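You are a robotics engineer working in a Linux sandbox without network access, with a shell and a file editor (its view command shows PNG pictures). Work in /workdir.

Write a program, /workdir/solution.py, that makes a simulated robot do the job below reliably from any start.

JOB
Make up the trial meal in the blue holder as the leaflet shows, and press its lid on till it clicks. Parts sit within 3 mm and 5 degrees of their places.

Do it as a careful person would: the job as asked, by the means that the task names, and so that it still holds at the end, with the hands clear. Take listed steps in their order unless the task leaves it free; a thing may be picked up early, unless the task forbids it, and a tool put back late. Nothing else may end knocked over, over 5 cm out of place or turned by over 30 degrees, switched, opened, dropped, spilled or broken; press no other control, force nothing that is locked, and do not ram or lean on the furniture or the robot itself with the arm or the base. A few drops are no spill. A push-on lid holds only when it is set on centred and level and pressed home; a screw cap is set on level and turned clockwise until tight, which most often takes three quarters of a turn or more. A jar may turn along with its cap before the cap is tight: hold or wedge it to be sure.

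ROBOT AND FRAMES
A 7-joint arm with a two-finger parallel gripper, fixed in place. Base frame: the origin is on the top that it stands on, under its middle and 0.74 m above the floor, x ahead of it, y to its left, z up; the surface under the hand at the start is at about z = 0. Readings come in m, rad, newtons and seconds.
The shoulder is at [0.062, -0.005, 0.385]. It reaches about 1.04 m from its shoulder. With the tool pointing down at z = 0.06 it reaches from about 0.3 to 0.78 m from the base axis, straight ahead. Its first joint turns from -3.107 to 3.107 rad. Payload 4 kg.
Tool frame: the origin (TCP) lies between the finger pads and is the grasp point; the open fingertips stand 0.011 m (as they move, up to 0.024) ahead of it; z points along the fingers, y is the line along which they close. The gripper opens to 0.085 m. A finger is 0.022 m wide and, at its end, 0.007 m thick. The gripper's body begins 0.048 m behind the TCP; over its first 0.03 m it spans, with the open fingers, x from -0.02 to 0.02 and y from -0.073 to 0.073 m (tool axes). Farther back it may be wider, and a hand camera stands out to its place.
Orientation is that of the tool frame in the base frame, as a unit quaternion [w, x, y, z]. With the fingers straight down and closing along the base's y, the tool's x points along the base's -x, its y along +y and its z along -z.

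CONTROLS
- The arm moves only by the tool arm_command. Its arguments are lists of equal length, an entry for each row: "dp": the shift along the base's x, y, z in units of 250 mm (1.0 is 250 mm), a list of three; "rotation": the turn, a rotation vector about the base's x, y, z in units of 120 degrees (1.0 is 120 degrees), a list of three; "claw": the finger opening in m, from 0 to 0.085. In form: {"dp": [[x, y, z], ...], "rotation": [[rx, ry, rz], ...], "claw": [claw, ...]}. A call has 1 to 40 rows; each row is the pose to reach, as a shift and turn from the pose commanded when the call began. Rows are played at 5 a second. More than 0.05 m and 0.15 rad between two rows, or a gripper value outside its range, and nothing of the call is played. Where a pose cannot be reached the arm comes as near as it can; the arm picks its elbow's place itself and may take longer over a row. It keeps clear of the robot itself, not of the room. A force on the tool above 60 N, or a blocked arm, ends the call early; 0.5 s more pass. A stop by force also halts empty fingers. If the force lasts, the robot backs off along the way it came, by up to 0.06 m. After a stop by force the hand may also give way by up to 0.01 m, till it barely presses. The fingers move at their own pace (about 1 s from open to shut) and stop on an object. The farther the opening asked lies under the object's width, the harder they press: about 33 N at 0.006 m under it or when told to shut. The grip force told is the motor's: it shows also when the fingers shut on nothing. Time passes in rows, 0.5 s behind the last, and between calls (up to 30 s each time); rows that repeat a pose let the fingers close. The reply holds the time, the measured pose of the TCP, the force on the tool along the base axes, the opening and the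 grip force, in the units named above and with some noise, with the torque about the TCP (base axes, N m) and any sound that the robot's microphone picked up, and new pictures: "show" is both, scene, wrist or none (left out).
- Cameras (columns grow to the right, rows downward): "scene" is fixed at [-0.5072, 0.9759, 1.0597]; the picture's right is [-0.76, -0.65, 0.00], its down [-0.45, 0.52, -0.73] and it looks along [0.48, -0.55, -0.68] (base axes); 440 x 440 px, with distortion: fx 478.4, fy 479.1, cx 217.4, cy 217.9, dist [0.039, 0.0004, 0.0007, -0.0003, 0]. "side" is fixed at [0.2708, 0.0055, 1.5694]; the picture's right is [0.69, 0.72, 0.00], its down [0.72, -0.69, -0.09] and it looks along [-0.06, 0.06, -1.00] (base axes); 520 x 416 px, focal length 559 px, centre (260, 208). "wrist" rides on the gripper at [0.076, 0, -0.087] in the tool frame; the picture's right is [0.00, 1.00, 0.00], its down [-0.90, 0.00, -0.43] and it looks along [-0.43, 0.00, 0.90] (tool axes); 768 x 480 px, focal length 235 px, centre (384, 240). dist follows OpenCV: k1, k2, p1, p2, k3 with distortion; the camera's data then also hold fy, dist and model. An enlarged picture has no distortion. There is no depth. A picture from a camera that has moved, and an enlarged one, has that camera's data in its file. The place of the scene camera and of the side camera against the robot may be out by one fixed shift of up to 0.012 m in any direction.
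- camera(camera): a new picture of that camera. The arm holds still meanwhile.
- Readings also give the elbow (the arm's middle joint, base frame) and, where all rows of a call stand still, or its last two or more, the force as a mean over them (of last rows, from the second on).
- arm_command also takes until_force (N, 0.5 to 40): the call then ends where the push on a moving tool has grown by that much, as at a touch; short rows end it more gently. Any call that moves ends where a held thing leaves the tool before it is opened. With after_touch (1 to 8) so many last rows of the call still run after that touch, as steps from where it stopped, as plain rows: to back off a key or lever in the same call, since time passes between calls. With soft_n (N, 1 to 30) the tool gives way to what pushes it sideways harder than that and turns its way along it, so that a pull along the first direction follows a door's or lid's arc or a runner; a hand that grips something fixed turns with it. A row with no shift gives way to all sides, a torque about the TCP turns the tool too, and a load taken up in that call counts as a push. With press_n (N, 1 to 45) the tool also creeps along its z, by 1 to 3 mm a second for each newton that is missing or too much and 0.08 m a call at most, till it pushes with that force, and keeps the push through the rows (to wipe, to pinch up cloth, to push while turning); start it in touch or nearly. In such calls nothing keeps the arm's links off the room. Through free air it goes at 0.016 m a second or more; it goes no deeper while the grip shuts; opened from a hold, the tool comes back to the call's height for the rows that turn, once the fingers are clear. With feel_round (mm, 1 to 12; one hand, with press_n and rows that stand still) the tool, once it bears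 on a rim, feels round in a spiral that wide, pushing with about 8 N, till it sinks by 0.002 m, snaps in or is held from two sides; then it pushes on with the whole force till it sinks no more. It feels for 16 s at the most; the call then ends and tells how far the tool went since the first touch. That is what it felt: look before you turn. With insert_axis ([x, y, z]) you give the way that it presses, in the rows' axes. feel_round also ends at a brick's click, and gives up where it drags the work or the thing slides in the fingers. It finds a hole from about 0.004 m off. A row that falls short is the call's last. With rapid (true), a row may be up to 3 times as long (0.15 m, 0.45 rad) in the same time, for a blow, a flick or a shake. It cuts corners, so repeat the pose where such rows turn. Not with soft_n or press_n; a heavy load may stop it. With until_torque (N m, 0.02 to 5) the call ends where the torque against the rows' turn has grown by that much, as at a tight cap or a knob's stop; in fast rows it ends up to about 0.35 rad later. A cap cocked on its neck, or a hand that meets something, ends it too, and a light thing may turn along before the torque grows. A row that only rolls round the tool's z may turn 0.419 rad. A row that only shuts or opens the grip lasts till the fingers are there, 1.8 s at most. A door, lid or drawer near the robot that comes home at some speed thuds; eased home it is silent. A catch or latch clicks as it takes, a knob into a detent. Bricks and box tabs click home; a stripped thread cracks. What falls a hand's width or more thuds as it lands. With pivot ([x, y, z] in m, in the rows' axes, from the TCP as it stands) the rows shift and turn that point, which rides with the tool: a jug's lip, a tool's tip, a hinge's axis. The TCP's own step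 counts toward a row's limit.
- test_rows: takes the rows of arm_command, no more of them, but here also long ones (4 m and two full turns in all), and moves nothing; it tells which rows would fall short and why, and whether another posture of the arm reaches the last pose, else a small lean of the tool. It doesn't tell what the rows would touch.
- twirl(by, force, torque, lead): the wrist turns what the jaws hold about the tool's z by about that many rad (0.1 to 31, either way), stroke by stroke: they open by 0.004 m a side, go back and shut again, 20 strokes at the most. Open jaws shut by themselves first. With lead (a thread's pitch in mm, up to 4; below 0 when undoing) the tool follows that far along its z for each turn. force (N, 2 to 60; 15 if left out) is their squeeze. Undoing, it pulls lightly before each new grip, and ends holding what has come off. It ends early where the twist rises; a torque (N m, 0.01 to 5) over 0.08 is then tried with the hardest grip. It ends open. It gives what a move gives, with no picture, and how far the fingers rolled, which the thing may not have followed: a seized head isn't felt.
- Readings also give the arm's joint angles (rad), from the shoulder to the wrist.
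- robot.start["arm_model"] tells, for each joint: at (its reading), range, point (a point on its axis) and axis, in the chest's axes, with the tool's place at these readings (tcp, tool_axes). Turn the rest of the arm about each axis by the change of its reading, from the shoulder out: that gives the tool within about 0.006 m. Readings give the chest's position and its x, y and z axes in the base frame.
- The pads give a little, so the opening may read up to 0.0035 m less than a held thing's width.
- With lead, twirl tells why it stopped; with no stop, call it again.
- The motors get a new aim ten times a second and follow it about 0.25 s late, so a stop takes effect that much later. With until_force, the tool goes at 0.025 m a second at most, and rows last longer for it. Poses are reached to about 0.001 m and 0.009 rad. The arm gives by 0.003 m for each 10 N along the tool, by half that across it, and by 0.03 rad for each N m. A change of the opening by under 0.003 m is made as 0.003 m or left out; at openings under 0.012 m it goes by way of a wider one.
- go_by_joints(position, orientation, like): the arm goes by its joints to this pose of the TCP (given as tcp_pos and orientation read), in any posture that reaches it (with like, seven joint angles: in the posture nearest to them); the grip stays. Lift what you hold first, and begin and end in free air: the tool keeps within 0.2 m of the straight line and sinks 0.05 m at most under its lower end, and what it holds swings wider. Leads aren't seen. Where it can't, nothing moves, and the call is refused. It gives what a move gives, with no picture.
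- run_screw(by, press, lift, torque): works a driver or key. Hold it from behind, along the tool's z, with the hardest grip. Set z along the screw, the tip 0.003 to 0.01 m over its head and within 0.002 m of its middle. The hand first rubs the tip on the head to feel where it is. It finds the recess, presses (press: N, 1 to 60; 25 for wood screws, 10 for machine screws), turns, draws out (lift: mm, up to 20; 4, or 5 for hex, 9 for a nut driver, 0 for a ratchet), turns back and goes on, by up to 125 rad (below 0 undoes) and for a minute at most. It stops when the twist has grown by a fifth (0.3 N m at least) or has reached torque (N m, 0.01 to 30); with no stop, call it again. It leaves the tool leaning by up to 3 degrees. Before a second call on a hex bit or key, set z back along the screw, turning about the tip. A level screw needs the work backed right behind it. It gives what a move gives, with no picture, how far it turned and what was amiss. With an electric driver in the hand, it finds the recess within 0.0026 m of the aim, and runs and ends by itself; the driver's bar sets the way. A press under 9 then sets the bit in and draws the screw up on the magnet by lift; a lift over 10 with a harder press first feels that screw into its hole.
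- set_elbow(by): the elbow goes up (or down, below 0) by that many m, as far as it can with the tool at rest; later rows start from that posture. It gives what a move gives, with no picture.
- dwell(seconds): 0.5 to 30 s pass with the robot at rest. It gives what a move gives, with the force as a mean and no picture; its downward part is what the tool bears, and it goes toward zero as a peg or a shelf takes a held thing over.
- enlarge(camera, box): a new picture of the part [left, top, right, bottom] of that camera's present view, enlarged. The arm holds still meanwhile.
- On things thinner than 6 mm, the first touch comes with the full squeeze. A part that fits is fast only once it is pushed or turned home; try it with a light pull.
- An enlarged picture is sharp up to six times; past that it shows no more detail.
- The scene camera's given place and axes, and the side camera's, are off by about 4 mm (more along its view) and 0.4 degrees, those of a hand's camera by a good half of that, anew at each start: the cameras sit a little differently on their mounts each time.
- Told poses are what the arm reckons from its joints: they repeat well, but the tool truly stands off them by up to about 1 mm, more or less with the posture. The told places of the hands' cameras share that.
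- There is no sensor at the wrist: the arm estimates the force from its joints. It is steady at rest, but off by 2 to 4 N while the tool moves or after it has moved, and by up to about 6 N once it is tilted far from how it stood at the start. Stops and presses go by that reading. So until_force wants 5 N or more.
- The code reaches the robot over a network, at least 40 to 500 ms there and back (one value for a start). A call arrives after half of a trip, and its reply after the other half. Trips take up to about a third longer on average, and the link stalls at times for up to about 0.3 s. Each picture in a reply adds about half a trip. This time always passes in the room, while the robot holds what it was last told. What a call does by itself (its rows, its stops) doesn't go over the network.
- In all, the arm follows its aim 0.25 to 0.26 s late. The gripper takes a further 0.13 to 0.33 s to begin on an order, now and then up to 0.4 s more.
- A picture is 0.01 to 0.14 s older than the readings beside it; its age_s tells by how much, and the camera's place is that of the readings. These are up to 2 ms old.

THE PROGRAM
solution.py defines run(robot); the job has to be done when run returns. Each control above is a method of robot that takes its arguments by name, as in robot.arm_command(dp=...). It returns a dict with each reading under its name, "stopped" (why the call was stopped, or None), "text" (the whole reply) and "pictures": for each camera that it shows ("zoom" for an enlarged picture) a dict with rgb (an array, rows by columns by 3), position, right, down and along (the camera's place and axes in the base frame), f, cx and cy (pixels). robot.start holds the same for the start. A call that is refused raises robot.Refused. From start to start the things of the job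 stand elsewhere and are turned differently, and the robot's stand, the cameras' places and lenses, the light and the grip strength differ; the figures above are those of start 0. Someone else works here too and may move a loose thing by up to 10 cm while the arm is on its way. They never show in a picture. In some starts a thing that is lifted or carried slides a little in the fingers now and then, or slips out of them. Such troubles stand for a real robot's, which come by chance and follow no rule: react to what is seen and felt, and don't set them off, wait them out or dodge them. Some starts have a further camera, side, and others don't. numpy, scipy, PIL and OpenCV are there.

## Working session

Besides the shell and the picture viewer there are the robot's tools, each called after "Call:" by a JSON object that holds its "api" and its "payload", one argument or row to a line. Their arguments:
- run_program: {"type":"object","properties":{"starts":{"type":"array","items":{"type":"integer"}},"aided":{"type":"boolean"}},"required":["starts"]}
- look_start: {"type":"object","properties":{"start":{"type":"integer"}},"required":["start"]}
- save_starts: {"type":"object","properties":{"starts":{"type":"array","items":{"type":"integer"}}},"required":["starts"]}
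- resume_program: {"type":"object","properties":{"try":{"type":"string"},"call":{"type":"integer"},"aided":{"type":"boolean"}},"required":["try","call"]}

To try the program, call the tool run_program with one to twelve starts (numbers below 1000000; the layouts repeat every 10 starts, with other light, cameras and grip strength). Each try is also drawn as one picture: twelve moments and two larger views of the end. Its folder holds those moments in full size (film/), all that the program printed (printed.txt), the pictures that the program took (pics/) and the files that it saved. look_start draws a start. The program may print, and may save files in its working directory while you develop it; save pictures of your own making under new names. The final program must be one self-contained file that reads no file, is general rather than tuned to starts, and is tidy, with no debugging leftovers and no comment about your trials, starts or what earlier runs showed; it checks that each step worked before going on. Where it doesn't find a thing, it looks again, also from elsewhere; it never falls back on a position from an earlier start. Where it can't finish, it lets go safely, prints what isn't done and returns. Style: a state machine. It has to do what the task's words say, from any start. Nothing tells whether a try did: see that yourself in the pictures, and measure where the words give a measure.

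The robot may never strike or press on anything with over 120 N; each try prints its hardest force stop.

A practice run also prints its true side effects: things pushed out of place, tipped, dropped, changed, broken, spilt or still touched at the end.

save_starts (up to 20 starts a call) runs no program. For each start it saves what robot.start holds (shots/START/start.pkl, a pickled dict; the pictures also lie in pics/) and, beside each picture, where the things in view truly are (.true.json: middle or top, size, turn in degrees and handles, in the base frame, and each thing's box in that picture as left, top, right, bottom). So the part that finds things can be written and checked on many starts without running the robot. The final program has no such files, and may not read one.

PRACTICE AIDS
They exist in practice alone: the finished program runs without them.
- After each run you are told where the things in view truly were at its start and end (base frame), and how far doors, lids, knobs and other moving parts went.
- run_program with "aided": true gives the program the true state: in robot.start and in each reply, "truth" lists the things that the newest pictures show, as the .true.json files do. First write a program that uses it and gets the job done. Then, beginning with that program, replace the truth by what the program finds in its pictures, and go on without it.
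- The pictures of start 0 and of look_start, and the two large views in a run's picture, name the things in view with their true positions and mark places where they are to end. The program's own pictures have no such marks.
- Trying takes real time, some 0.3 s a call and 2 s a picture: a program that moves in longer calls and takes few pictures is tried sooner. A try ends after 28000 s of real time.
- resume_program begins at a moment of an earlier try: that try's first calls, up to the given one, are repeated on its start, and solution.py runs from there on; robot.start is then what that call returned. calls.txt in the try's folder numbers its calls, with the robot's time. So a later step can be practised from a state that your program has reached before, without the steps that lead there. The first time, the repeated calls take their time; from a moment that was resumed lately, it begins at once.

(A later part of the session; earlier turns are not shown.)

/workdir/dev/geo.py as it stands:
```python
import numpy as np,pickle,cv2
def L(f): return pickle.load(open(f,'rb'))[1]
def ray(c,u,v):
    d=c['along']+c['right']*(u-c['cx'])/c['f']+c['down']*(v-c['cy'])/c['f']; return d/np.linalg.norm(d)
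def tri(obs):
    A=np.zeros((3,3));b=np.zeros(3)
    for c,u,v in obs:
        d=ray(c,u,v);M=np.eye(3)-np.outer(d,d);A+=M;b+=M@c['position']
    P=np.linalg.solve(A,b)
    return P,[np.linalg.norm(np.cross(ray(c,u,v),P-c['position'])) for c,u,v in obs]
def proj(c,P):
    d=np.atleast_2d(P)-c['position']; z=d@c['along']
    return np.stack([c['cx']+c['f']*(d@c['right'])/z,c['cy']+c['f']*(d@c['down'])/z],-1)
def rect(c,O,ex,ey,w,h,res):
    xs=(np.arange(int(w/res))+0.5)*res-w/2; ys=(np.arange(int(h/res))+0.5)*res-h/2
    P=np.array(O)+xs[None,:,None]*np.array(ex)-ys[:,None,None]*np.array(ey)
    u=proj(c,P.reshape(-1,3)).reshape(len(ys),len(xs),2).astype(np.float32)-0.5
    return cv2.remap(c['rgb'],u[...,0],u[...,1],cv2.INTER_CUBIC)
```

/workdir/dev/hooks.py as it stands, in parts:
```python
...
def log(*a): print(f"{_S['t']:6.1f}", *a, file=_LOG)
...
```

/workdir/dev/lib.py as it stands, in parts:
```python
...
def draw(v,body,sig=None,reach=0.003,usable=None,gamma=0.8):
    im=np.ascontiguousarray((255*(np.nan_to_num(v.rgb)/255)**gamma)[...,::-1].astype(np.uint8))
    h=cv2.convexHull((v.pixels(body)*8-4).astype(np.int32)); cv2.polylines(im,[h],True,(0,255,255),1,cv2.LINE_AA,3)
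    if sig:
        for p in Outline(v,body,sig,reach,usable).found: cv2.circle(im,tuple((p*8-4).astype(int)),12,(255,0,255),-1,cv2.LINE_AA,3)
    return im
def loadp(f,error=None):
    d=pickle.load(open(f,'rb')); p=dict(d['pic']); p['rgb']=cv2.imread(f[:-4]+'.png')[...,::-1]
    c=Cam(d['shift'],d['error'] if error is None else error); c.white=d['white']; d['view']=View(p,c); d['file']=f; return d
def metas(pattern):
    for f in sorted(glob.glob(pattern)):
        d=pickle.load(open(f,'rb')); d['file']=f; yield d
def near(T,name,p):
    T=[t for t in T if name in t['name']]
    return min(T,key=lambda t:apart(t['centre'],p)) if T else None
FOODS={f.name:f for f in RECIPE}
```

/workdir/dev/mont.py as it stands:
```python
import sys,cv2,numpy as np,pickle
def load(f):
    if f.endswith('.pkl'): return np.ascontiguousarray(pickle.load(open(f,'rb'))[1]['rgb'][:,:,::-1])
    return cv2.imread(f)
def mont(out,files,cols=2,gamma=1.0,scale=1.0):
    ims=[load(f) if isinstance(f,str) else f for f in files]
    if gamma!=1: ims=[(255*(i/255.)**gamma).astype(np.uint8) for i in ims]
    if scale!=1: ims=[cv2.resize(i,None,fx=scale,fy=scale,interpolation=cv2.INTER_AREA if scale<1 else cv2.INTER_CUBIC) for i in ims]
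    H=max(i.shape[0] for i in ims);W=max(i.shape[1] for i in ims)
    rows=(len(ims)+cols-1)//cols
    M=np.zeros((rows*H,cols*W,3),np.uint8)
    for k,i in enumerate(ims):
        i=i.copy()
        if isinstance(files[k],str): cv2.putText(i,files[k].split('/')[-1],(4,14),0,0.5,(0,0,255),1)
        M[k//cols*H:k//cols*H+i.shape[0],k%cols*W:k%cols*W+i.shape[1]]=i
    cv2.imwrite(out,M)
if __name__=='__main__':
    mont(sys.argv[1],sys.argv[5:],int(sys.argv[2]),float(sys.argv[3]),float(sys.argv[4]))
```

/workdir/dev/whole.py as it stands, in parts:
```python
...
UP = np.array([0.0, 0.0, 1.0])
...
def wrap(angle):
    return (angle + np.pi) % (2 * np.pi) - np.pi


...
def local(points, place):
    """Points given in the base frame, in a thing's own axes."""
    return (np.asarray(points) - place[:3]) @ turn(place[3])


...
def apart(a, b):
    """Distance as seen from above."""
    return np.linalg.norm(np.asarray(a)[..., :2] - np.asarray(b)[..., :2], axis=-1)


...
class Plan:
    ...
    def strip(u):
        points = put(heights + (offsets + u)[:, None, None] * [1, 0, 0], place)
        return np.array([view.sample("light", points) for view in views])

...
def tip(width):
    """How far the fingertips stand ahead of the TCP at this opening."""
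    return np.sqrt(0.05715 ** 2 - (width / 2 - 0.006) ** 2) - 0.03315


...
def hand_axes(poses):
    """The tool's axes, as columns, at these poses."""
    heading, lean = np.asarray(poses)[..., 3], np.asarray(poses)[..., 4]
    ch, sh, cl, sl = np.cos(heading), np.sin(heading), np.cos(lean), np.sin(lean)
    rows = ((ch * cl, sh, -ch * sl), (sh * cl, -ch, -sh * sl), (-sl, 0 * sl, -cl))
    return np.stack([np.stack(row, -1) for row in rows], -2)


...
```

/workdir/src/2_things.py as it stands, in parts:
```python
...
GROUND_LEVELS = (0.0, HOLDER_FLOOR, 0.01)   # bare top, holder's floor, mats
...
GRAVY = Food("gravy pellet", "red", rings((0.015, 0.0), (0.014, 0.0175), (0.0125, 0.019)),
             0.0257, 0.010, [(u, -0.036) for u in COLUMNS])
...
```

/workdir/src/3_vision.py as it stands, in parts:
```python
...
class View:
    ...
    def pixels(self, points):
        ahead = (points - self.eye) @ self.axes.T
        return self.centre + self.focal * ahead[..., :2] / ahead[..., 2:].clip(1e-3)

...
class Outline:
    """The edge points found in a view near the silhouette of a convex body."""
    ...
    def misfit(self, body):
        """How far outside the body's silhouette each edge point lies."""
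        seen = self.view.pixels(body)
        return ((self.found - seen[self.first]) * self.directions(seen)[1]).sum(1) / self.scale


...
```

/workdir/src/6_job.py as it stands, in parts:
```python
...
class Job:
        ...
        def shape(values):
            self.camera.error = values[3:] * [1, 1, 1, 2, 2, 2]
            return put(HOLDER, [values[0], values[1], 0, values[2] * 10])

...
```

View /workdir/v/a.png

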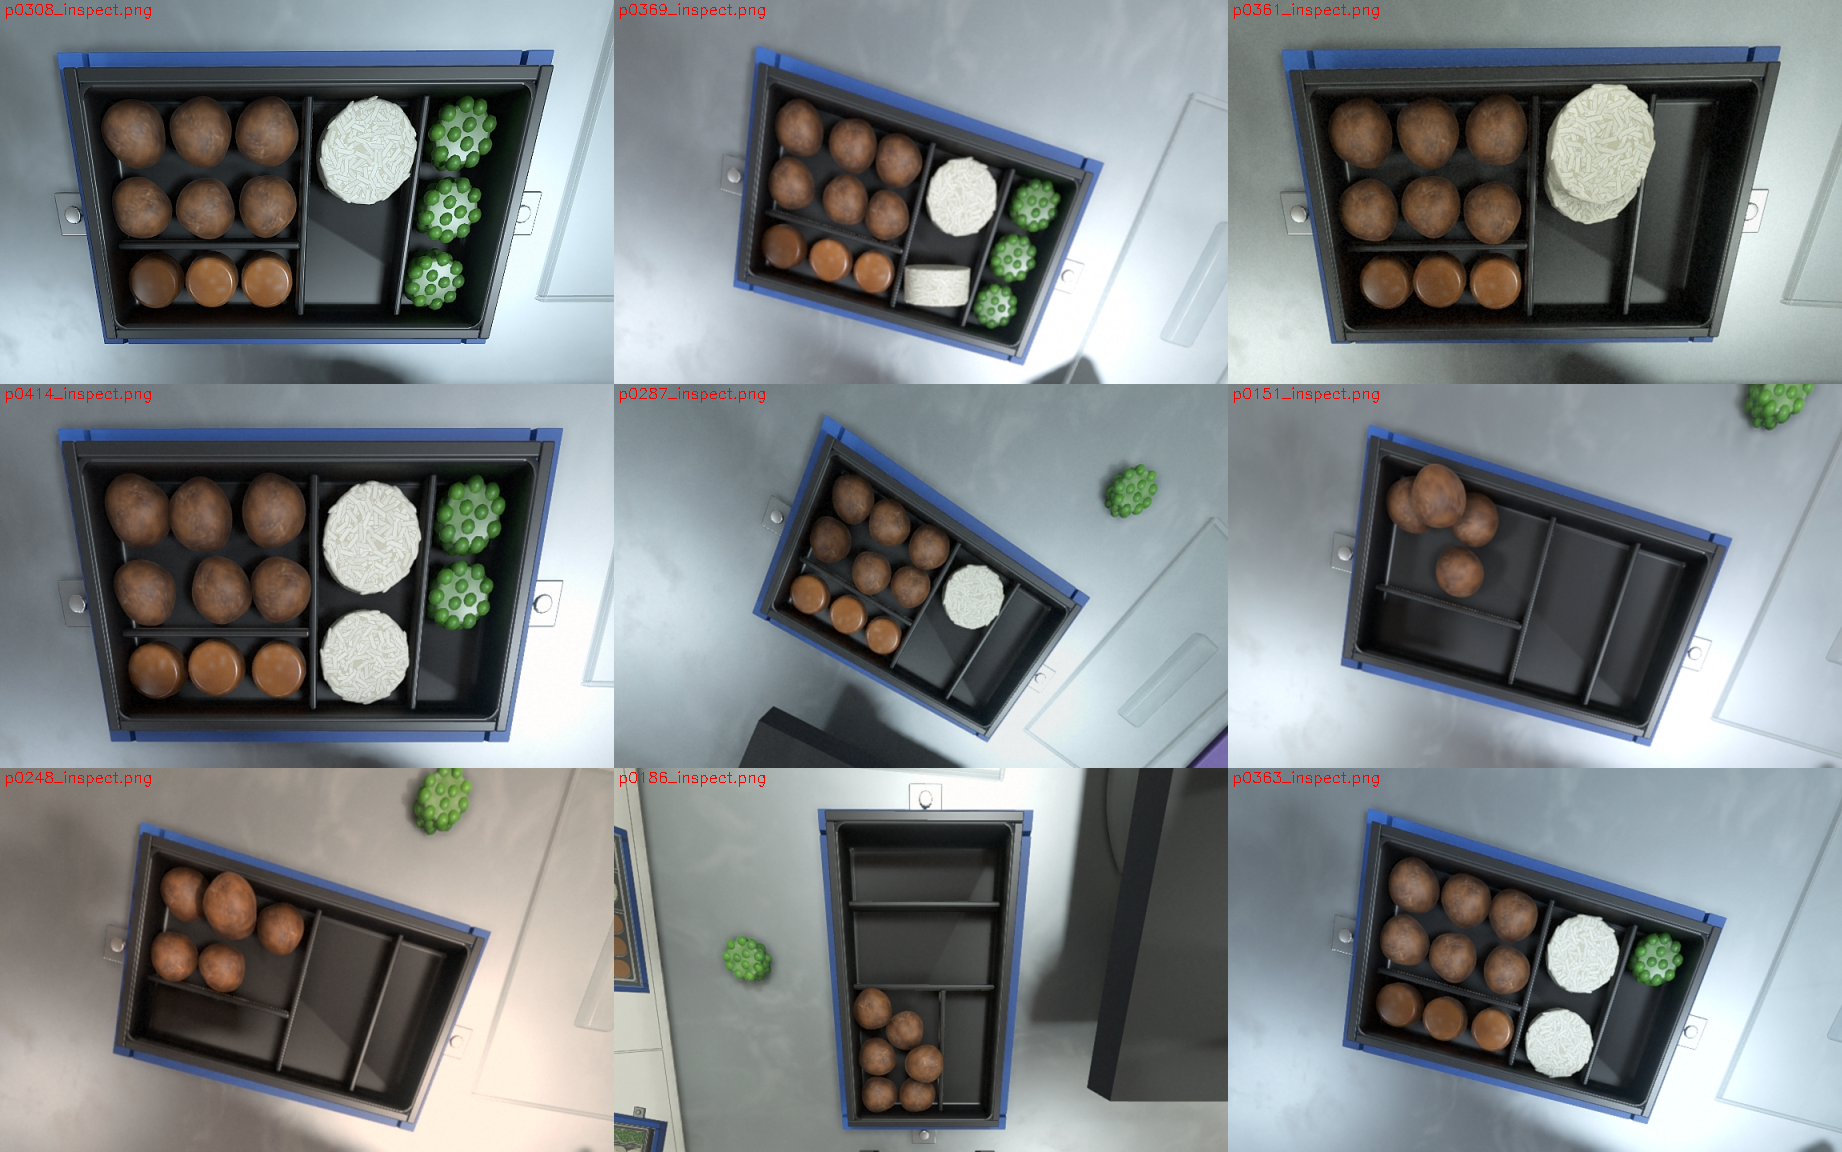

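```bash
cd /workdir; cat > dev/t6.py <<'EOF'
from lib import *
import ast
def calls(d):
    out={}
    for l in open(d+'/log.txt'):
        m=re.match(r'\s*([\d.]+)\s+#(\d+) (arm|go_) (\d+) (\{.*?\})? ?(\[.*?\]) w ([\d.]+) ([\d.]+) F (\[.*?\]) q (\[.*?\])(.*)',l)
        if m: out[int(m[2])]=dict(t=float(m[1]),opt=m[5],p=np.array(eval(m[6])),w=float(m[7]),g=float(m[8]),F=eval(m[9]),q=eval(m[10]),rest=m[11].strip())
    return out
for d in sys.argv[1:]:
    C=calls(d); M=list(metas(d+'/p*.pkl')); print('==',d)
    for i,m in enumerate(M):
        if 'place_food' in m['file'] and m['slot'] is not None and i+1<len(M) and 'inspect' in M[i+1]['file']:
            n=int(re.search(r'p(\d+)_',m['file'])[1]); nx=M[i+1]
            food=FOODS[m['food']]; tr=near(nx['truth'],'tray',m['slot']); 
            fr=np.r_[tr['centre'][:2],0,np.radians(tr['yaw'])]
            if abs(wrap(fr[3]-m['tray'][3]))>1: fr[3]+=np.pi
            uv=min(food.slots,key=lambda s:apart(s,local(m['slot'],fr)))
            held=near(m['truth'],food.name,m['pose']); 
            old=[tuple(t['centre']) for t in m['truth'] if t is not held]
            land=[t for t in nx['truth'] if food.name in t['name'] and min([np.linalg.norm(np.array(t['centre'])-o) for o in old]+[1])>0.008]
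            land=min(land,key=lambda t:apart(t['centre'],m['slot'])) if land else None
            rel=C[n+1]; drop=held['foot_top_z'][0]-(m['pose'][2]-rel['p'][2])-0.012
            f=lambda p:np.round((local(np.r_[p[:2],0],fr)[:2]-uv)*1000,1)
            print(f"{food.name[:4]} {np.round(np.array(uv)*1000)} hd {np.degrees(wrap(m['pose'][3]-fr[3])):5.0f} ln {np.degrees(m['pose'][4]):3.0f} w {m['width']*1000:.1f} g {rel['g']:4.1f} drop {drop*1000:3.0f} slot {f(m['slot'])} held {f(held['centre'])} tilt {held['tilt']:3} land {f(land['centre']) if land else None} z {land['centre'][2] if land else None} tilt {land['tilt'] if land else None} {rel['rest']}")
EOF
python3 dev/t6.py runs/014_start3? runs/015_start3?
```

```text
== runs/014_start30
meat [-82.  38.] hd   135 ln   0 w 30.0 g 12.4 drop  26 slot [1.1 0. ] held [-0.7  1. ] tilt   1 land [-0.7  0. ] z 0.027 tilt 0 
meat [-49.  38.] hd   135 ln   0 w 29.6 g 12.1 drop  28 slot [0.9 0.1] held [-1.  1.] tilt   0 land [-1.  1.] z 0.027 tilt 0 
meat [-16.  38.] hd   135 ln   0 w 30.4 g 16.2 drop  26 slot [1. 0.] held [-0.3  1. ] tilt   0 land [-1.3  1. ] z 0.027 tilt 0 
meat [-82.   4.] hd  -180 ln   0 w 29.6 g 13.0 drop  23 slot [ 1. -0.] held [-1.7  0. ] tilt   1 land [-1.7  0. ] z 0.028 tilt 8 
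meat [-49.   4.] hd   150 ln  -0 w 29.2 g 11.4 drop  23 slot [ 0.9 -0.3] held [0. 0.] tilt   0 land [0. 0.] z 0.027 tilt 0 
meat [-16.   4.] hd   135 ln   0 w 30.8 g 16.0 drop  23 slot [1. 0.] held [-1.3  2. ] tilt   1 land [-1.3  1. ] z 0.027 tilt 0 
grav [-82. -36.] hd   150 ln   0 w 27.2 g  5.4 drop  28 slot [ 1.2 -0.1] held [0.3 0. ] tilt   0 land [1.3 0. ] z 0.022 tilt 0 
grav [-49. -36.] hd   105 ln  25 w 27.2 g  4.8 drop  20 slot [ 1.1 -0. ] held [0. 1.] tilt   0 land [0. 1.] z 0.022 tilt 0 
grav [-16. -36.] hd   150 ln   4 w 27.2 g  5.3 drop  27 slot [1.  0.1] held [-0.3  0. ] tilt   0 land [-1.3  1. ] z 0.022 tilt 0 
rice [31. 27.] hd    75 ln  16 w 45.6 g  3.9 drop  11 slot [1.  0.3] held [0.  1.8] tilt   0 land [1.  1.8] z 0.024 tilt 0 
pea  [80. 36.] hd   120 ln   8 w 30.8 g  5.6 drop  26 slot [1.  0.3] held [-1.   2.7] tilt   1 land [-2.   1.7] z 0.023 tilt 0 
pea  [80.  0.] hd   120 ln  12 w 31.2 g  6.2 drop  26 slot [1.1 0.3] held [-1.  3.] tilt   0 land [-1.  3.] z 0.023 tilt 0 
pea  [ 80. -36.] hd   135 ln  20 w 31.2 g  7.1 drop  22 slot [1.2 0.3] held [-2.   2.3] tilt   0 land [-3.   2.3] z 0.023 tilt 0 
== runs/014_start31
meat [-82.  38.] hd   135 ln   0 w 30.5 g 20.9 drop  27 slot [0.  1.6] held [0.3 1.6] tilt   1 land [-1.1  0.2] z 0.027 tilt 0 
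meat [-49.  38.] hd    90 ln   0 w 29.7 g 19.5 drop  24 slot [-0.2  1.2] held [0.2 2.3] tilt   1 land [1.6 0.9] z 0.027 tilt 0 
meat [-16.  38.] hd    90 ln   0 w 30.5 g 22.5 drop  24 slot [-0.1  1.2] held [0.1 0.2] tilt   0 land [-1.3  0.2] z 0.027 tilt 0 
meat [-82.   4.] hd   180 ln   0 w 30.5 g 20.3 drop  24 slot [-0.4  1.6] held [-1.1  1.7] tilt   1 land [-1.1  1.7] z 0.027 tilt 0 
meat [-49.   4.] hd  -150 ln  -6 w 28.3 g 13.8 drop  15 slot [-0.3  1.5] held [3.  2.4] tilt   0 land [4.5 2.4] z 0.027 tilt 0 
meat [-16.   4.] hd   135 ln   4 w 30.5 g 21.9 drop  22 slot [-0.4  1.2] held [-0.6  0.9] tilt   0 land [-0.6  0.9] z 0.027 tilt 3 
grav [-82. -36.] hd   150 ln   0 w 26.9 g  7.7 drop  28 slot [-0.6  1.6] held [-0.4  1.4] tilt   0 land [-1.8  1.4] z 0.022 tilt 0 
grav [-49. -36.] hd   105 ln   4 w 27.7 g  5.6 drop  17 slot [-0.6  1.3] held [0.2 1.4] tilt   0 land [0.2 1.4] z 0.022 tilt 0 
grav [-16. -36.] hd   105 ln   8 w 27.2 g  7.4 drop  14 slot [-0.6  1.2] held [0.1 0.6] tilt   1 land [-0.6  1.4] z 0.022 tilt 0 
rice [31. 27.] hd   105 ln   4 w 45.1 g  3.6 drop  20 slot [-0.2  0.9] held [0.1 1.1] tilt   0 land [-0.6  1.8] z 0.024 tilt 0 
rice [ 31. -27.] hd   105 ln  12 w 45.6 g  4.3 drop  10 slot [-0.6  2.4] held [ 1.5 -5.3] tilt   0 land [-1.3 -2.5] z 0.035 tilt 90 
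pea  [80. 36.] hd   105 ln   8 w 30.8 g  6.4 drop  28 slot [-0.2  1.3] held [-0.8  1.9] tilt   0 land [1.3 1.2] z 0.023 tilt 0 
pea  [80.  0.] hd   120 ln  12 w 30.8 g  8.4 drop  26 slot [-0.3  1.2] held [-1.5  3.5] tilt   0 land [-0.8  1.4] z 0.023 tilt 0 
pea  [ 80. -36.] hd   135 ln  20 w 30.5 g  6.7 drop  23 slot [-0.6  1.1] held [-2.2  2.4] tilt   1 land [-2.2  2.4] z 0.023 tilt 0 
== runs/015_start32
meat [-82.  38.] hd   135 ln   0 w 29.9 g 21.1 drop  28 slot [ 0.3 -1.1] held [-0.7  0. ] tilt   0 land [-0.7  0. ] z 0.027 tilt 0 
meat [-49.  38.] hd   135 ln  -0 w 30.3 g 22.0 drop  29 slot [ 0.4 -0.4] held [-1.  2.] tilt   1 land [0. 1.] z 0.027 tilt 0 
meat [-16.  38.] hd   135 ln  -0 w 30.3 g 20.6 drop  27 slot [0.5 0.1] held [-0.3  1. ] tilt   0 land [-0.3  1. ] z 0.027 tilt 0 
meat [-82.   4.] hd  -180 ln   0 w 30.3 g 22.0 drop  24 slot [ 0.8 -0.7] held [-1.7  0. ] tilt   1 land [-0.7 -1. ] z 0.028 tilt 7 
meat [-49.   4.] hd   150 ln   0 w 29.9 g 20.5 drop  24 slot [ 0.6 -0.7] held [-2.  1.] tilt   0 land [-1.  1.] z 0.027 tilt 0 
meat [-16.   4.] hd    30 ln -18 w 27.2 g  8.2 drop  11 slot [0.8 0.2] held [-1.3 -1. ] tilt   0 land [-2.3 -2. ] z 0.027 tilt 0 
grav [-82. -36.] hd   150 ln  12 w 27.2 g  4.5 drop  30 slot [ 1.2 -0.5] held [0.3 1. ] tilt   1 land [3.3 1. ] z 0.022 tilt 0 
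grav [-49. -36.] hd    90 ln   0 w 27.2 g  7.3 drop  14 slot [ 1.2 -0.2] held [1. 1.] tilt   0 land [1. 1.] z 0.022 tilt 0 
grav [-16. -36.] hd   150 ln   4 w 27.5 g  5.9 drop  28 slot [1.2 0.2] held [-0.3  1. ] tilt   1 land [-0.3  0. ] z 0.022 tilt 0 
rice [31. 27.] hd   105 ln  16 w 45.6 g  4.8 drop  13 slot [0.5 0.6] held [ 2.  -6.2] tilt   0 land [ 2.  -7.2] z 0.024 tilt 0 
rice [31. 27.] hd   105 ln   4 w 44.5 g  2.9 drop  21 slot [0.5 0.8] held [-1.   3.8] tilt   0 land [-1.   3.8] z 0.048 tilt 0 
== runs/015_start33
meat [-82.  38.] hd   135 ln  -0 w 30.8 g 10.1 drop  27 slot [-0.8 -0.4] held [-1.7  2. ] tilt   1 land [-0.7  1. ] z 0.027 tilt 0 
meat [-49.  38.] hd   135 ln  -0 w 30.4 g 10.0 drop  27 slot [-0.6 -0.2] held [-2.  1.] tilt   1 land [-3. -1.] z 0.027 tilt 0 
meat [-16.  38.] hd   135 ln   0 w 29.3 g  8.2 drop  27 slot [-0.5 -0.1] held [-1.3  1. ] tilt   0 land [-1.3  2. ] z 0.027 tilt 0 
meat [-82.   4.] hd  -180 ln   0 w 30.4 g  9.7 drop  24 slot [-0.5 -0.2] held [-1.7  0. ] tilt   0 land [-1.7  0. ] z 0.027 tilt 0 
meat [-49.   4.] hd  -180 ln  -6 w 27.2 g  4.6 drop  16 slot [-0.7 -0.1] held [2. 0.] tilt   1 land [5. 1.] z 0.027 tilt 0 
meat [-16.   4.] hd  -135 ln  -6 w 27.2 g  4.3 drop  15 slot [-0.5 -0.2] held [0.7 2. ] tilt   1 land [0.7 2. ] z 0.027 tilt 1 
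grav [-82. -36.] hd   150 ln   0 w 27.2 g  4.3 drop  27 slot [ 0.4 -0.2] held [-1.7  1. ] tilt   0 land [-1.7  1. ] z 0.022 tilt 0 
grav [-49. -36.] hd   105 ln   8 w 27.6 g  3.0 drop  13 slot [ 0.  -0.2] held [-1.  3.] tilt   0 land [-2.  3.] z 0.022 tilt 0 
grav [-16. -36.] hd   150 ln   4 w 27.6 g  4.8 drop  28 slot [ 0.1 -0.2] held [-2.3  1. ] tilt   1 land [-0.3  2. ] z 0.022 tilt 0 
rice [31. 27.] hd    75 ln   8 w 45.6 g  2.6 drop  12 slot [ 0.1 -0.1] held [0.  0.8] tilt   0 land [ 0.  -0.2] z 0.024 tilt 0 
rice [ 31. -27.] hd   120 ln  12 w 45.6 g  3.2 drop   9 slot [ 0.  -0.1] held [-1.   0.2] tilt   1 land [-1.   0.2] z 0.024 tilt 0 
pea  [80. 36.] hd   120 ln   8 w 31.2 g  3.3 drop  26 slot [ 0.2 -0.2] held [0.  1.7] tilt   0 land [-1.   0.7] z 0.023 tilt 0 
pea  [80.  0.] hd   120 ln  12 w 30.8 g  4.2 drop  25 slot [ 0.1 -0.2] held [-1.  3.] tilt   0 land [-2.  3.] z 0.023 tilt 0 
== runs/015_start34
meat [-82.  38.] hd   135 ln   0 w 29.6 g 14.6 drop  27 slot [ 0.5 -0.6] held [-1.7  1. ] tilt   1 land [3.3 2. ] z 0.027 tilt 0 
meat [-49.  38.] hd   135 ln  12 w 30.8 g 19.5 drop  28 slot [ 0.4 -0.6] held [-2.  2.] tilt   1 land [-1.  1.] z 0.027 tilt 2 
meat [-16.  38.] hd    90 ln   4 w 30.4 g 19.4 drop  22 slot [ 0.4 -0.5] held [-0.3  3. ] tilt   0 land [-0.3  2. ] z 0.028 tilt 13 
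meat [-82.   4.] hd   180 ln   0 w 30.4 g 18.9 drop  24 slot [ 0.7 -0.5] held [-0.7 -1. ] tilt   1 land [-0.7  4. ] z 0.027 tilt 0 
meat [-49.   4.] hd    30 ln  -6 w 30.4 g 20.0 drop  21 slot [ 0.6 -0.3] held [1. 1.] tilt   0 land [ 4. -1.] z 0.027 tilt 0 
meat [-16.   4.] hd   135 ln  12 w 29.2 g 15.0 drop  24 slot [ 0.9 -0.6] held [-0.3  1. ] tilt   0 land [0.7 5. ] z 0.027 tilt 0 
grav [-82. -36.] hd   150 ln   4 w 27.6 g  6.9 drop  28 slot [ 0.5 -0.6] held [0.3 1. ] tilt   0 land [0.3 0. ] z 0.022 tilt 0 
grav [-49. -36.] hd   105 ln   8 w 27.2 g  7.6 drop  13 slot [ 0.7 -0.6] held [1. 1.] tilt   0 land [-0.  2.] z 0.022 tilt 0 
grav [-16. -36.] hd   120 ln  12 w 27.2 g  6.9 drop  25 slot [ 0.7 -0.4] held [-0.3  1. ] tilt   0 land [-0.3  1. ] z 0.022 tilt 0 
rice [31. 27.] hd   105 ln   8 w 45.2 g  4.5 drop  22 slot [ 0.5 -0.2] held [ 1.  -0.2] tilt   0 land [ 1.  -0.2] z 0.024 tilt 0 
rice [31. 27.] hd   120 ln   8 w 44.0 g  0.1 drop -28 slot [ 0.4 -0.3] held [ 1.  -0.2] tilt   0 land [ 1.  -0.2] z 0.024 tilt 0 
== runs/015_start35
meat [-82.  38.] hd   150 ln   0 w 29.5 g 14.8 drop  27 slot [-1.3 -0.1] held [-3.3  0.9] tilt   0 land [-1.8 -1.9] z 0.027 tilt 0 
meat [-49.  38.] hd   120 ln  -6 w 30.0 g 15.6 drop  16 slot [-1.3 -0.1] held [-1.9  1.6] tilt 105 land [ -0.5 -12.5] z 0.027 tilt 45 
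meat [-49.  38.] hd   120 ln  -6 w 29.5 g 15.5 drop  28 slot [-1.3  0.1] held [-1.2  0.9] tilt   1 land [-4.7  4.4] z 0.054 tilt 10 
meat [-49.  38.] hd   150 ln   0 w 30.0 g 15.9 drop  28 slot [-1.9 -0.8] held [-3.3  0.2] tilt   0 land [-14.6   3. ] z 0.05 tilt 45 
== runs/015_start36
meat [-82.  38.] hd   150 ln   0 w 30.4 g 17.5 drop  28 slot [ 0.3 -0.4] held [0.3 0.2] tilt   1 land [1.  2.3] z 0.027 tilt 1 
meat [-49.  38.] hd   135 ln   0 w 29.9 g 12.4 drop  26 slot [ 0.6 -0.3] held [-0.5  0.2] tilt   1 land [-1.2 -1.9] z 0.027 tilt 0 
meat [-16.  38.] hd   135 ln   0 w 30.4 g 14.5 drop  28 slot [ 0.5 -0.3] held [-0.6  0.9] tilt   0 land [-2.7 -1.2] z 0.027 tilt 0 
meat [-82.   4.] hd  -180 ln   0 w 30.4 g 17.4 drop  23 slot [ 0.5 -0.3] held [-0.4 -0.5] tilt   1 land [-0.4 -1.9] z 0.027 tilt 0 
meat [-49.   4.] hd   150 ln   0 w 30.7 g 18.0 drop  22 slot [ 0.4 -0.3] held [-0.5  0.2] tilt   1 land [-1.2 -0.5] z 0.027 tilt 0 
meat [-49.  38.] hd   105 ln -24 w 28.1 g 10.0 drop  -9 slot [ 0.4 -0.3] held [-1.2 -1.9] tilt   0 land [ 0.9 -1.2] z 0.057 tilt 0 stopped in row 4: the force on the tool changed by as much as was asked; the commanded pose now lies on the row's line, as far along as the tool got
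== runs/015_start37
meat [-82.  38.] hd   135 ln   0 w 30.4 g 24.7 drop  27 slot [-0.3  0.4] held [-1.1  1.6] tilt   1 land [0.3 3. ] z 0.027 tilt 0 
== runs/015_start38
meat [-82.  38.] hd   135 ln   0 w 30.8 g 21.0 drop  26 slot [0.1 1.1] held [-0.7  0. ] tilt   1 land [-1.7 -1. ] z 0.027 tilt 0 
meat [-49.  38.] hd   135 ln   0 w 30.4 g 20.0 drop  28 slot [-0.7  0.6] held [-1.  1.] tilt   1 land [-2.  0.] z 0.027 tilt 0 
meat [-16.  38.] hd    90 ln   4 w 30.4 g 20.4 drop  23 slot [-0.7  0.7] held [-0.3  1. ] tilt   1 land [-14.3 -20. ] z 0.027 tilt 105 
meat [-16.  38.] hd    90 ln   4 w 30.4 g 20.1 drop  24 slot [-0.2  1.1] held [-0.3  4. ] tilt   1 land [1.7 3. ] z 0.028 tilt 11 
meat [-82.   4.] hd   180 ln  -0 w 30.4 g 20.9 drop  24 slot [-0.4  1. ] held [-1.7  1. ] tilt   0 land [-0.7  1. ] z 0.027 tilt 0 
meat [-49.   4.] hd    30 ln -18 w 27.6 g 10.3 drop  17 slot [-1.4 -0.3] held [-2. -1.] tilt   1 land [-7. -4.] z 0.036 tilt 27 stopped in row 5: the force on the tool changed by as much as was asked; the commanded pose now lies on the row's line, as far along as the tool got
== runs/015_start39
meat [-82.  38.] hd   150 ln   0 w 29.9 g 15.5 drop  27 slot [0.3 0.7] held [-0.4  0.9] tilt   0 land [-0.4  0.9] z 0.027 tilt 0 
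meat [-49.  38.] hd   135 ln   0 w 29.7 g 15.4 drop  27 slot [-0.2  0.7] held [-1.9  1.6] tilt   0 land [-0.5  1.6] z 0.027 tilt 0 
meat [-16.  38.] hd   135 ln   0 w 29.7 g 16.0 drop  27 slot [-0.1  0.7] held [-1.3  1.6] tilt   1 land [-3.4  0.9] z 0.027 tilt 0 
meat [-82.   4.] hd  -180 ln   0 w 29.7 g 16.1 drop  24 slot [-0.2  0.7] held [-1.1  0.2] tilt   0 land [-1.1  3.1] z 0.027 tilt 0 
meat [-49.   4.] hd   150 ln   0 w 30.4 g 19.4 drop  23 slot [0.  0.6] held [-1.9  1.7] tilt   1 land [-2.6  0.9] z 0.027 tilt 0 
meat [-16.   4.] hd  -120 ln -24 w 27.9 g  8.4 drop  13 slot [-0.2  0.7] held [0.1 1.7] tilt   1 land [0.9 2.4] z 0.027 tilt 0 
grav [-82. -36.] hd   150 ln   0 w 27.3 g  6.6 drop  27 slot [0.2 0.7] held [0.3 0.6] tilt   0 land [-0.4  1.4] z 0.022 tilt 0 
grav [-49. -36.] hd   105 ln   8 w 27.5 g  5.0 drop  13 slot [-0.1  0.6] held [-0.5  0.6] tilt   0 land [-0.5  0.6] z 0.022 tilt 0 
grav [-16. -36.] hd    90 ln  -0 w 27.3 g  6.9 drop  14 slot [-0.1  0.7] held [0.9 1.4] tilt   0 land [0.1 2.1] z 0.022 tilt 0 
rice [31. 27.] hd   105 ln  25 w 44.9 g  4.3 drop  16 slot [-0.2  0.7] held [-0.6  0.4] tilt   0 land [-0.6  0.4] z 0.024 tilt 0 
rice [ 31. -27.] hd   105 ln  -0 w 44.9 g  2.8 drop  -0 slot [-0.3  0.9] held [ 1.5 -2.5] tilt   0 land [ 0.8 -3.2] z 0.024 tilt 0 
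pea  [80. 36.] hd   120 ln   0 w 31.2 g  4.4 drop  26 slot [-0.2  0.7] held [-0.8  1.9] tilt   0 land [-0.8  1.9] z 0.023 tilt 0 
```

```bash
cd /workdir; cat > dev/t7.py <<'EOF'
from lib import *
rows=[]
for d in sys.argv[1:]:
    M=list(metas(d+'/p*.pkl')); print('==',d)
    for i,m in enumerate(M):
        if 'place_food' in m['file'] and 'fetch_food' in M[i-1]['file']:
            g=M[i-1]; food=FOODS[m['food']]
            out=[]
            for k in (g,m):
                t=near(k['truth'],food.name,k['pose'])
                out.append((np.array(t['centre'])-k['pose'][:3])@hand_axes(k['pose'])*1000)
            ld=m['load']; bel=(ld[:3]+UP*food.height/2)@hand_axes([0,0,0,0,m['pose'][4]])*1000
            dd=out[1]-out[0]
            if np.abs(dd).max()>1.9 or np.abs(out[1]-bel).max()>3: print(m['file'][-22:],food.name[:4],'grip',out[0].round(1),'hover',out[1].round(1),'believed',bel.round(1),'w',g['width'],m['width'],t['tilt'])
            else: rows.append((food.name,out[0]-bel,out[1]-bel))
for f in FOODS:
    a=np.array([r[1] for r in rows if r[0]==f]); b=np.array([r[2] for r in rows if r[0]==f])
    print(f,len(a),'grip',a.mean(0),a.std(0),'hover',b.mean(0),b.std(0))
EOF
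python3 dev/t7.py runs/014_start3? runs/015_start3?; python3 - <<'EOF'
import pickle
m=pickle.load(open('/workdir/runs/015_start35/end.pkl','rb'))
for t in m[:40]: print({k:v for k,v in t.items() if k!='box'})
EOF
```

```text
== runs/014_start30
0/p0240_place_food.pkl rice grip [ 1.1 -0.5 22. ] hover [-0.9 -1.3 21.5] believed [-1.8  0.  22.8] w 0.0456 0.0456 0
0/p0257_place_food.pkl pea  grip [-0.4 -0.5 23.3] hover [-0.1 -0.5 24.2] believed [-3.3  0.  23.7] w 0.0308 0.0308 1
0/p0276_place_food.pkl pea  grip [ 0.7 -0.7 23. ] hover [ 0.8 -0.5 23. ] believed [-2.5  0.  23.7] w 0.0312 0.0312 0
0/p0302_place_food.pkl pea  grip [-0.4  0.  23.3] hover [-0.4 -0.8 23.3] believed [-3.8  0.  24.6] w 0.0312 0.0312 0
== runs/014_start31
1/p0155_place_food.pkl meat grip [-2.7 -0.7 26. ] hover [-1.5 -0.9 26.1] believed [ 2.7  0.  18.5] w 0.0283 0.0283 0
1/p0300_place_food.pkl rice grip [-1.2 -0.9 22.5] hover [-1.1  0.  22.5] believed [ 6.7  0.  20.9] w 0.0456 0.0456 0
== runs/015_start32
2/p0145_place_food.pkl meat grip [ 1.2  0.4 18.3] hover [ 1.7  0.2 17.3] believed [-1.4  0.  18.3] w 0.0299 0.0299 0
2/p0163_place_food.pkl meat grip [-1.3 -0.1 26. ] hover [-2.2 -0.  25.7] believed [ 2.6  0.  18.9] w 0.0272 0.0272 0
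2/p0277_place_food.pkl rice grip [-2.7  0.2 23.1] hover [-1.4 -0.3 22.8] believed [ 5.3  0.  20.8] w 0.0456 0.0456 0
2/p0326_place_food.pkl rice grip [-1.1  0.1 21.7] hover [-1.2 -0.6 21.7] believed [-4.4  0.  22. ] w 0.0445 0.0445 0
== runs/015_start33
3/p0161_place_food.pkl meat grip [-1.3  0.3 26.2] hover [-1.1  0.1 26.2] believed [ 2.4  0.  18.5] w 0.0272 0.0272 1
3/p0184_place_food.pkl meat grip [-1.   1.2 26.2] hover [-0.7  0.7 26.2] believed [ 2.5  0.  18.5] w 0.0272 0.0272 1
3/p0257_place_food.pkl grav grip [ 0.3  0.1 22.2] hover [ 1.7 -0.2 22. ] believed [-1.5  0.  23. ] w 0.0276 0.0276 0
3/p0409_place_food.pkl pea  grip [ 0.7  0.5 23.1] hover [-0.1  0.6 23.2] believed [-3.3  0.  23.9] w 0.0308 0.0308 0
== runs/015_start34
4/p0084_place_food.pkl meat grip [ 1.2  0.  17.9] hover [ 0.9  0.2 19. ] believed [-2.7  0.  18.8] w 0.0308 0.0308 1
4/p0108_place_food.pkl meat grip [ 1.2 -0.  18.2] hover [ 1.4 -0.7 18.2] believed [-2.   0.  18.4] w 0.0304 0.0304 0
4/p0282_place_food.pkl rice grip [-0.1  0.7 31.1] hover [ 9.2  1.2 68.9] believed [ 2.8  0.  22.6] w 0.0444 0.044 0
== runs/015_start35
== runs/015_start36
6/p0160_place_food.pkl meat grip [-0.7  0.5 26.3] hover [-16.9  -1.9  60.7] believed [ 2.9  0.  19.1] w 0.0281 0.0281 0
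== runs/015_start37
== runs/015_start38
8/p0181_place_food.pkl meat grip [-1.6  0.3 25.9] hover [-0.7  0.3 26.2] believed [ 2.6  0.  18.9] w 0.0276 0.0276 1
== runs/015_start39
9/p0149_place_food.pkl meat grip [-0.9 -0.5 26.2] hover [-1.2  0.2 26.1] believed [ 3.   0.  19.1] w 0.0279 0.0279 1
9/p0255_place_food.pkl rice grip [-1.5 -0.1 30.3] hover [-1.3  0.5 31. ] believed [ 3.3  0.  22.3] w 0.0449 0.0449 0
meatball 43 grip [ 1.291 -0.167  0.025] [0.805 0.446 0.19 ] hover [ 1.38  -0.055 -0.095] [0.862 0.376 0.545]
gravy pellet 17 grip [ 1.091 -0.095 -0.631] [0.748 0.49  0.207] hover [ 0.961  0.083 -0.132] [0.962 0.536 0.509]
rice portion 6 grip [ 0.205 -0.4   -0.148] [0.608 0.354 0.182] hover [ 0.148 -0.217 -0.019] [0.498 0.445 0.093]
pea portion 6 grip [ 1.434 -0.002 -0.044] [0.51  0.686 0.541] hover [ 1.302 -0.105 -0.119] [0.572 0.445 0.566]
{'name': 'four-part tray', 'centre': [0.38, 0.042, 0.027], 'size': [0.214, 0.126, 0.038], 'yaw': -135.0, 'tilt': 0, 'foot_top_z': [0.008, 0.046]}
{'name': 'frozen meatball', 'centre': [0.397, 0.047, 0.026], 'size': [0.031, 0.029, 0.03], 'yaw': 50.0, 'tilt': 75, 'foot_top_z': [0.002, 0.05]}
{'name': 'frozen meatball', 'centre': [0.656, 0.497, 0.015], 'size': [0.031, 0.029, 0.03], 'yaw': 178.0, 'tilt': 0, 'foot_top_z': [0.0, 0.03]}
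{'name': 'frozen meatball', 'centre': [0.465, 0.074, 0.027], 'size': [0.031, 0.029, 0.03], 'yaw': 153.0, 'tilt': 0, 'foot_top_z': [0.012, 0.042]}
{'name': 'frozen meatball', 'centre': [0.433, 0.042, 0.026], 'size': [0.031, 0.029, 0.03], 'yaw': -83.0, 'tilt': 105, 'foot_top_z': [0.004, 0.049]}
{'name': 'frozen meatball', 'centre': [0.418, 0.071, 0.027], 'size': [0.031, 0.029, 0.03], 'yaw': 59.0, 'tilt': 45, 'foot_top_z': [0.002, 0.053]}
{'name': 'frozen meatball', 'centre': [0.324, 0.041, 0.026], 'size': [0.031, 0.029, 0.03], 'yaw': 41.0, 'tilt': 105, 'foot_top_z': [0.004, 0.049]}
{'name': 'gravy pellet', 'centre': [0.114, -0.439, 0.01], 'size': [0.03, 0.03, 0.019], 'yaw': 74.0, 'tilt': 0, 'foot_top_z': [0.0, 0.019]}
{'name': 'gravy pellet', 'centre': [0.07, -0.247, 0.02], 'size': [0.03, 0.03, 0.019], 'yaw': -65.0, 'tilt': 0, 'foot_top_z': [0.01, 0.029]}
{'name': 'gravy pellet', 'centre': [0.092, -0.304, 0.02], 'size': [0.03, 0.03, 0.019], 'yaw': 136.0, 'tilt': 0, 'foot_top_z': [0.01, 0.029]}
{'name': 'rice portion', 'centre': [0.244, -0.448, 0.012], 'size': [0.047, 0.047, 0.024], 'yaw': 53.0, 'tilt': 0, 'foot_top_z': [0.0, 0.024]}
{'name': 'rice portion', 'centre': [0.112, -0.203, 0.022], 'size': [0.047, 0.047, 0.024], 'yaw': -42.0, 'tilt': 0, 'foot_top_z': [0.01, 0.034]}
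{'name': 'pea portion', 'centre': [0.411, -0.149, 0.011], 'size': [0.033, 0.032, 0.022], 'yaw': -42.0, 'tilt': 0, 'foot_top_z': [0.0, 0.022]}
{'name': 'pea portion', 'centre': [-0.054, -0.225, 0.011], 'size': [0.033, 0.032, 0.022], 'yaw': 72.0, 'tilt': 0, 'foot_top_z': [0.0, 0.022]}
{'name': 'pea portion', 'centre': [0.315, -0.399, 0.011], 'size': [0.033, 0.032, 0.022], 'yaw': 86.0, 'tilt': 0, 'foot_top_z': [0.0, 0.022]}
{'name': 'clear lid', 'centre': [0.264, -0.168, 0.013], 'size': [0.221, 0.133, 0.025], 'yaw': -46.0, 'tilt': 0, 'foot_top_z': [0.0, 0.025]}
```

```bash
cd /workdir; cat > dev/t8.py <<'EOF'
from lib import *
ims=[]
for d,ks in (('runs/014_start30',None),('runs/015_start33',None)):
    M=list(metas(d+'/p*.pkl')); seen=set()
    for i,m in enumerate(M):
        if 'place_food' in m['file'] and m['food'] not in seen:
            seen.add(m['food']); food=FOODS[m['food']]
            for k in (M[i-2],M[i-1],m):
                p=loadp(k['file']); t=near(k['truth'],food.name,k['pose'])
                im=draw(p['view'],food.body+np.r_[t['centre'][:2],t['foot_top_z'][0]],food.colour,0.004)
                ims.append(cv2.resize(im,(384,int(384*im.shape[0]/im.shape[1]))))
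mont('v/a.png',ims,6,scale=0.85)
EOF
python3 dev/t8.py
```

```text
(no output)
```

View /workdir/v/a.png

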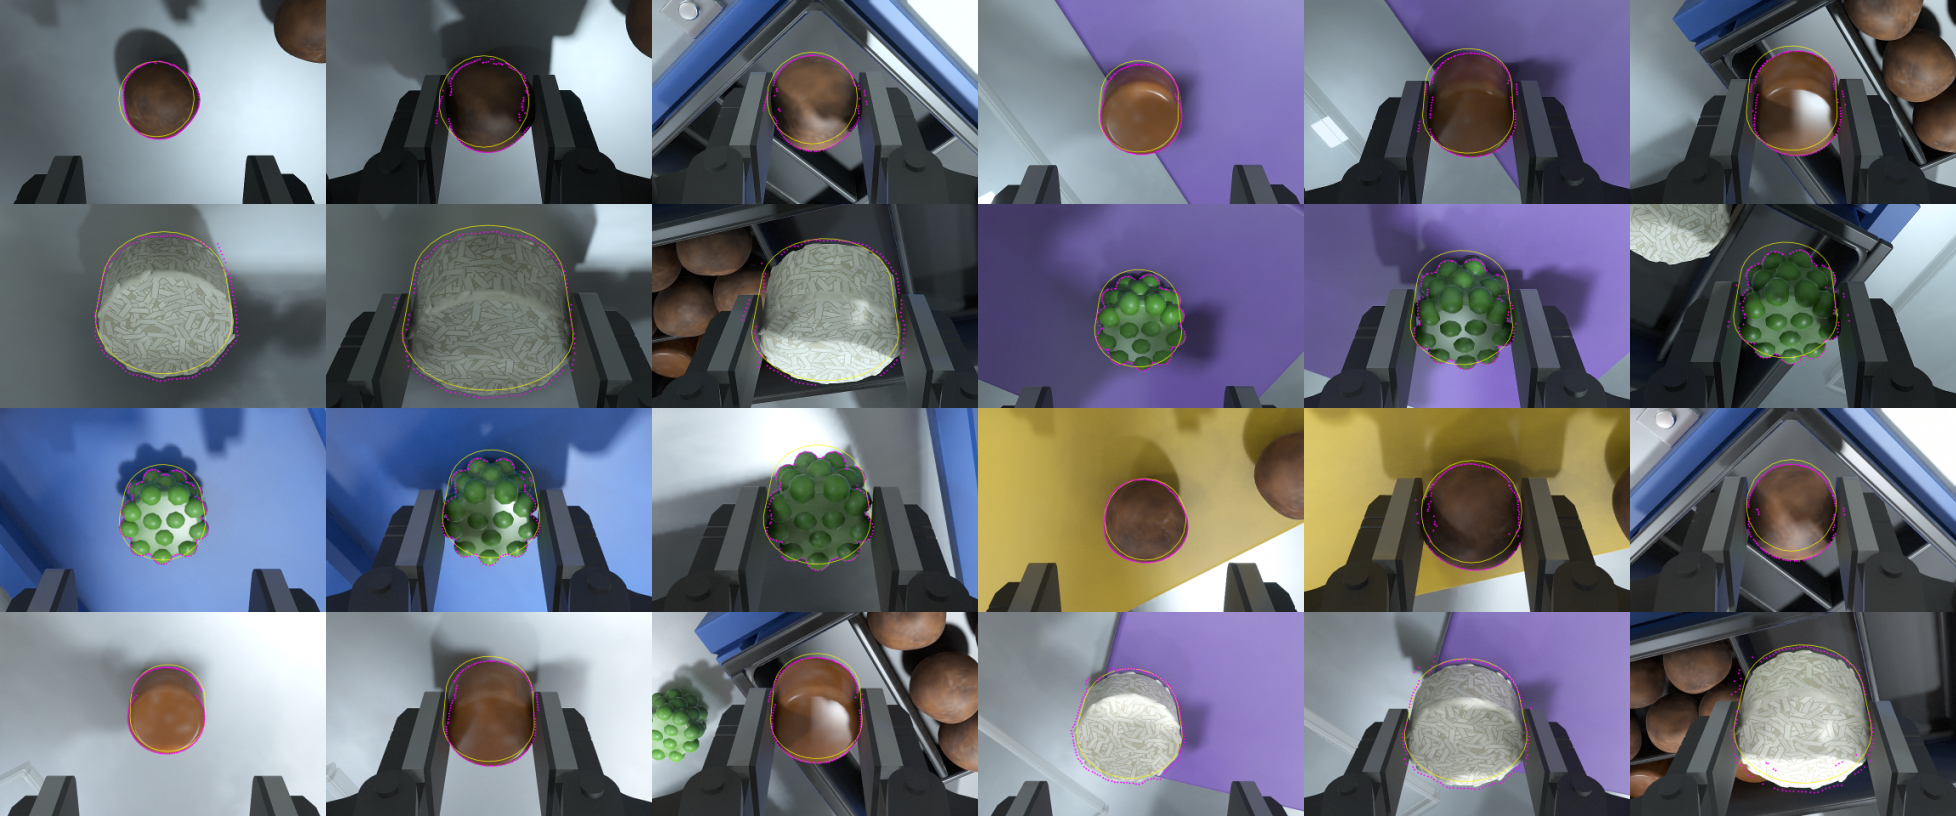

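```bash
cd /workdir; cat > dev/t9.py <<'EOF'
from lib import *
from scipy.optimize import least_squares
R=[]
for d in sys.argv[1:]:
    obs=[]; M=list(metas(d+'/p*.pkl')); e0=M[-1]['error'].copy(); cam=None
    for m in M:
        if ('fetch_food' in m['file'] or 'place_food' in m['file']) and m['food'] in('meatball','gravy pellet'):
            food=FOODS[m['food']]; ref=m['foot'] if 'fetch' in m['file'] else m['pose']
            t=near(m['truth'],food.name,ref)
            if t is None or t['tilt']>2 or apart(t['centre'],ref)>0.02: continue
            v=loadp(m['file'])['view']; cam=cam or v.camera; v.camera=cam
            z=t['foot_top_z'][0] if 'fetch' in m['file'] else t['centre'][2]-food.height/2
            if 'fetch' in m['file']: z=min(GROUND_LEVELS,key=lambda g:abs(g-z))
            body=food.body+np.r_[t['centre'][:2],z]
            o=Outline(v,body,'red',0.004)
            if len(o.found)>80: obs.append((o,body,food is GRAVY))
    def res(p):
        cam.error=p[:6]*1e-3
        out=[]
        for o,b,g in obs:
            # per-picture centre offsets only: project on normals
            out.append((o.misfit(b+np.r_[p[6:8]*1e-3,0])*1000-p[8+g])[::3])
        return np.r_[np.concatenate(out),p[:3]/3,p[3:6]/5,p[6:8]/1,p[8:]/1]
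    s=least_squares(res,np.r_[e0*1000,0,0,0,0],loss='soft_l1',f_scale=0.5)
    print(d[-2:],len(obs),'holder',(e0*1000).round(1),'bundle',s.x[:6].round(1),'off',s.x[6:8].round(1),'rad',s.x[8:].round(2))
    R.append(np.r_[e0*1000,s.x])
R=np.array(R); print(R.mean(0)); print((R[:,6:12]-R[:,:6]).mean(0),(R[:,6:12]-R[:,:6]).std(0))
EOF
python3 dev/t9.py runs/014_start3? runs/015_start3?
```

```text
30 36 holder [ 1.1  0.8 -1.1 -2.1  5.5  1. ] bundle [ 0.2 -0.8 -0.2  1.8  5.  -0.6] off [ 0.2 -0.3] rad [ 0.07 -0.26]
31 36 holder [-0.8 -1.8 -1.4 -0.1 -0.1 -1.3] bundle [-1.4 -1.7  1.4  1.2 -0.8  3. ] off [ 0.4 -0.2] rad [ 0.12 -0.15]
32 36 holder [ 1.6  1.  -1.   3.5  4.5  1.1] bundle [ 0.7 -0.3  0.8  4.4  3.  -3.8] off [ 0.1 -0.1] rad [ 0.12 -0.25]
33 38 holder [ 1.5  0.8 -0.2  3.1  3.4  1.2] bundle [ 0.2  0.   2.6  1.3 -3.  -2. ] off [0.  0.4] rad [ 0.05 -0.28]
34 37 holder [-1.   1.1  1.7  2.4  4.5  1.7] bundle [-1.4 -0.2  3.   3.   0.9 -2.4] off [-0.1 -0.5] rad [ 0.13 -0.28]
35 16 holder [-0.1 -0.5 -0.1 -0.6  4.1  2. ] bundle [-1.  -1.6  2.8  2.2  0.7 -1. ] off [0.4 0.8] rad [0.13 0.  ]
36 24 holder [-0.6  0.1 -5.3 -4.3 -7.9 -3.9] bundle [-0.3 -1.3 -4.1  0.5 -7.5 -1.1] off [ 0.2 -0.4] rad [0.18 0.  ]
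37 8 holder [ 0.5  1.9  2.4  3.8 -0.4  0.5] bundle [ 1.9  1.7  4.3  2.   1.7 -0.7] off [ 0.3 -0.7] rad [0.21 0.  ]
38 24 holder [-1.1  0.5 -2.5  3.6  2.   0.3] bundle [-2.3 -0.5 -0.2  3.3 -2.   2.6] off [0.6 1.1] rad [0.09 0.  ]
39 36 holder [-1.   1.6 -1.7  3.3  1.1 -0.3] bundle [-0.9  1.4  0.7  1.8  6.4 -4.3] off [ 0.2 -0.5] rad [ 0.04 -0.35]
[ 0.008  0.533 -0.912  1.278  1.682  0.221 -0.436 -0.349  1.112  2.143  0.441 -1.036  0.231 -0.058  0.111 -0.157]
[-0.443 -0.882  2.024  0.864 -1.241 -1.258] [0.779 0.568 0.676 2.243 3.203 3.1  ]
```

```bash
cd /workdir; cat > dev/t10.py <<'EOF'
from lib import *
ims=[]
for d in sorted(glob.glob('runs/015_start3?')):
    M=[m for m in metas(d+'/p00*_survey.pkl')]
    M=[m for m in M if m['width']<0.01]
    p=loadp(M[0]['file'],pickle.load(open(sorted(glob.glob(d+'/p*.pkl'))[-1],'rb'))['error']); v=p['view']
    im=np.ascontiguousarray((255*(v.rgb/255)**0.6)[...,::-1].astype(np.uint8))
    for x in (-0.011,0,0.011):
        for y in (-0.0065,0,0.0065):
            q=v.pixels(v.tcp+v.tool_axes@np.array([x,y,tip(0.0)])); cv2.circle(im,tuple(q.astype(int)),3,(0,0,255),-1)
    ims.append(im); print(p['width'],tip(0.0))
mont('v/a.png',ims,4,scale=0.6)
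EOF
python3 dev/t10.py
```

```text
0.0 0.023684166660557275
0.0 0.023684166660557275
0.0 0.023684166660557275
0.0 0.023684166660557275
0.0 0.023684166660557275
0.0 0.023684166660557275
0.0 0.023684166660557275
0.0 0.023684166660557275
```

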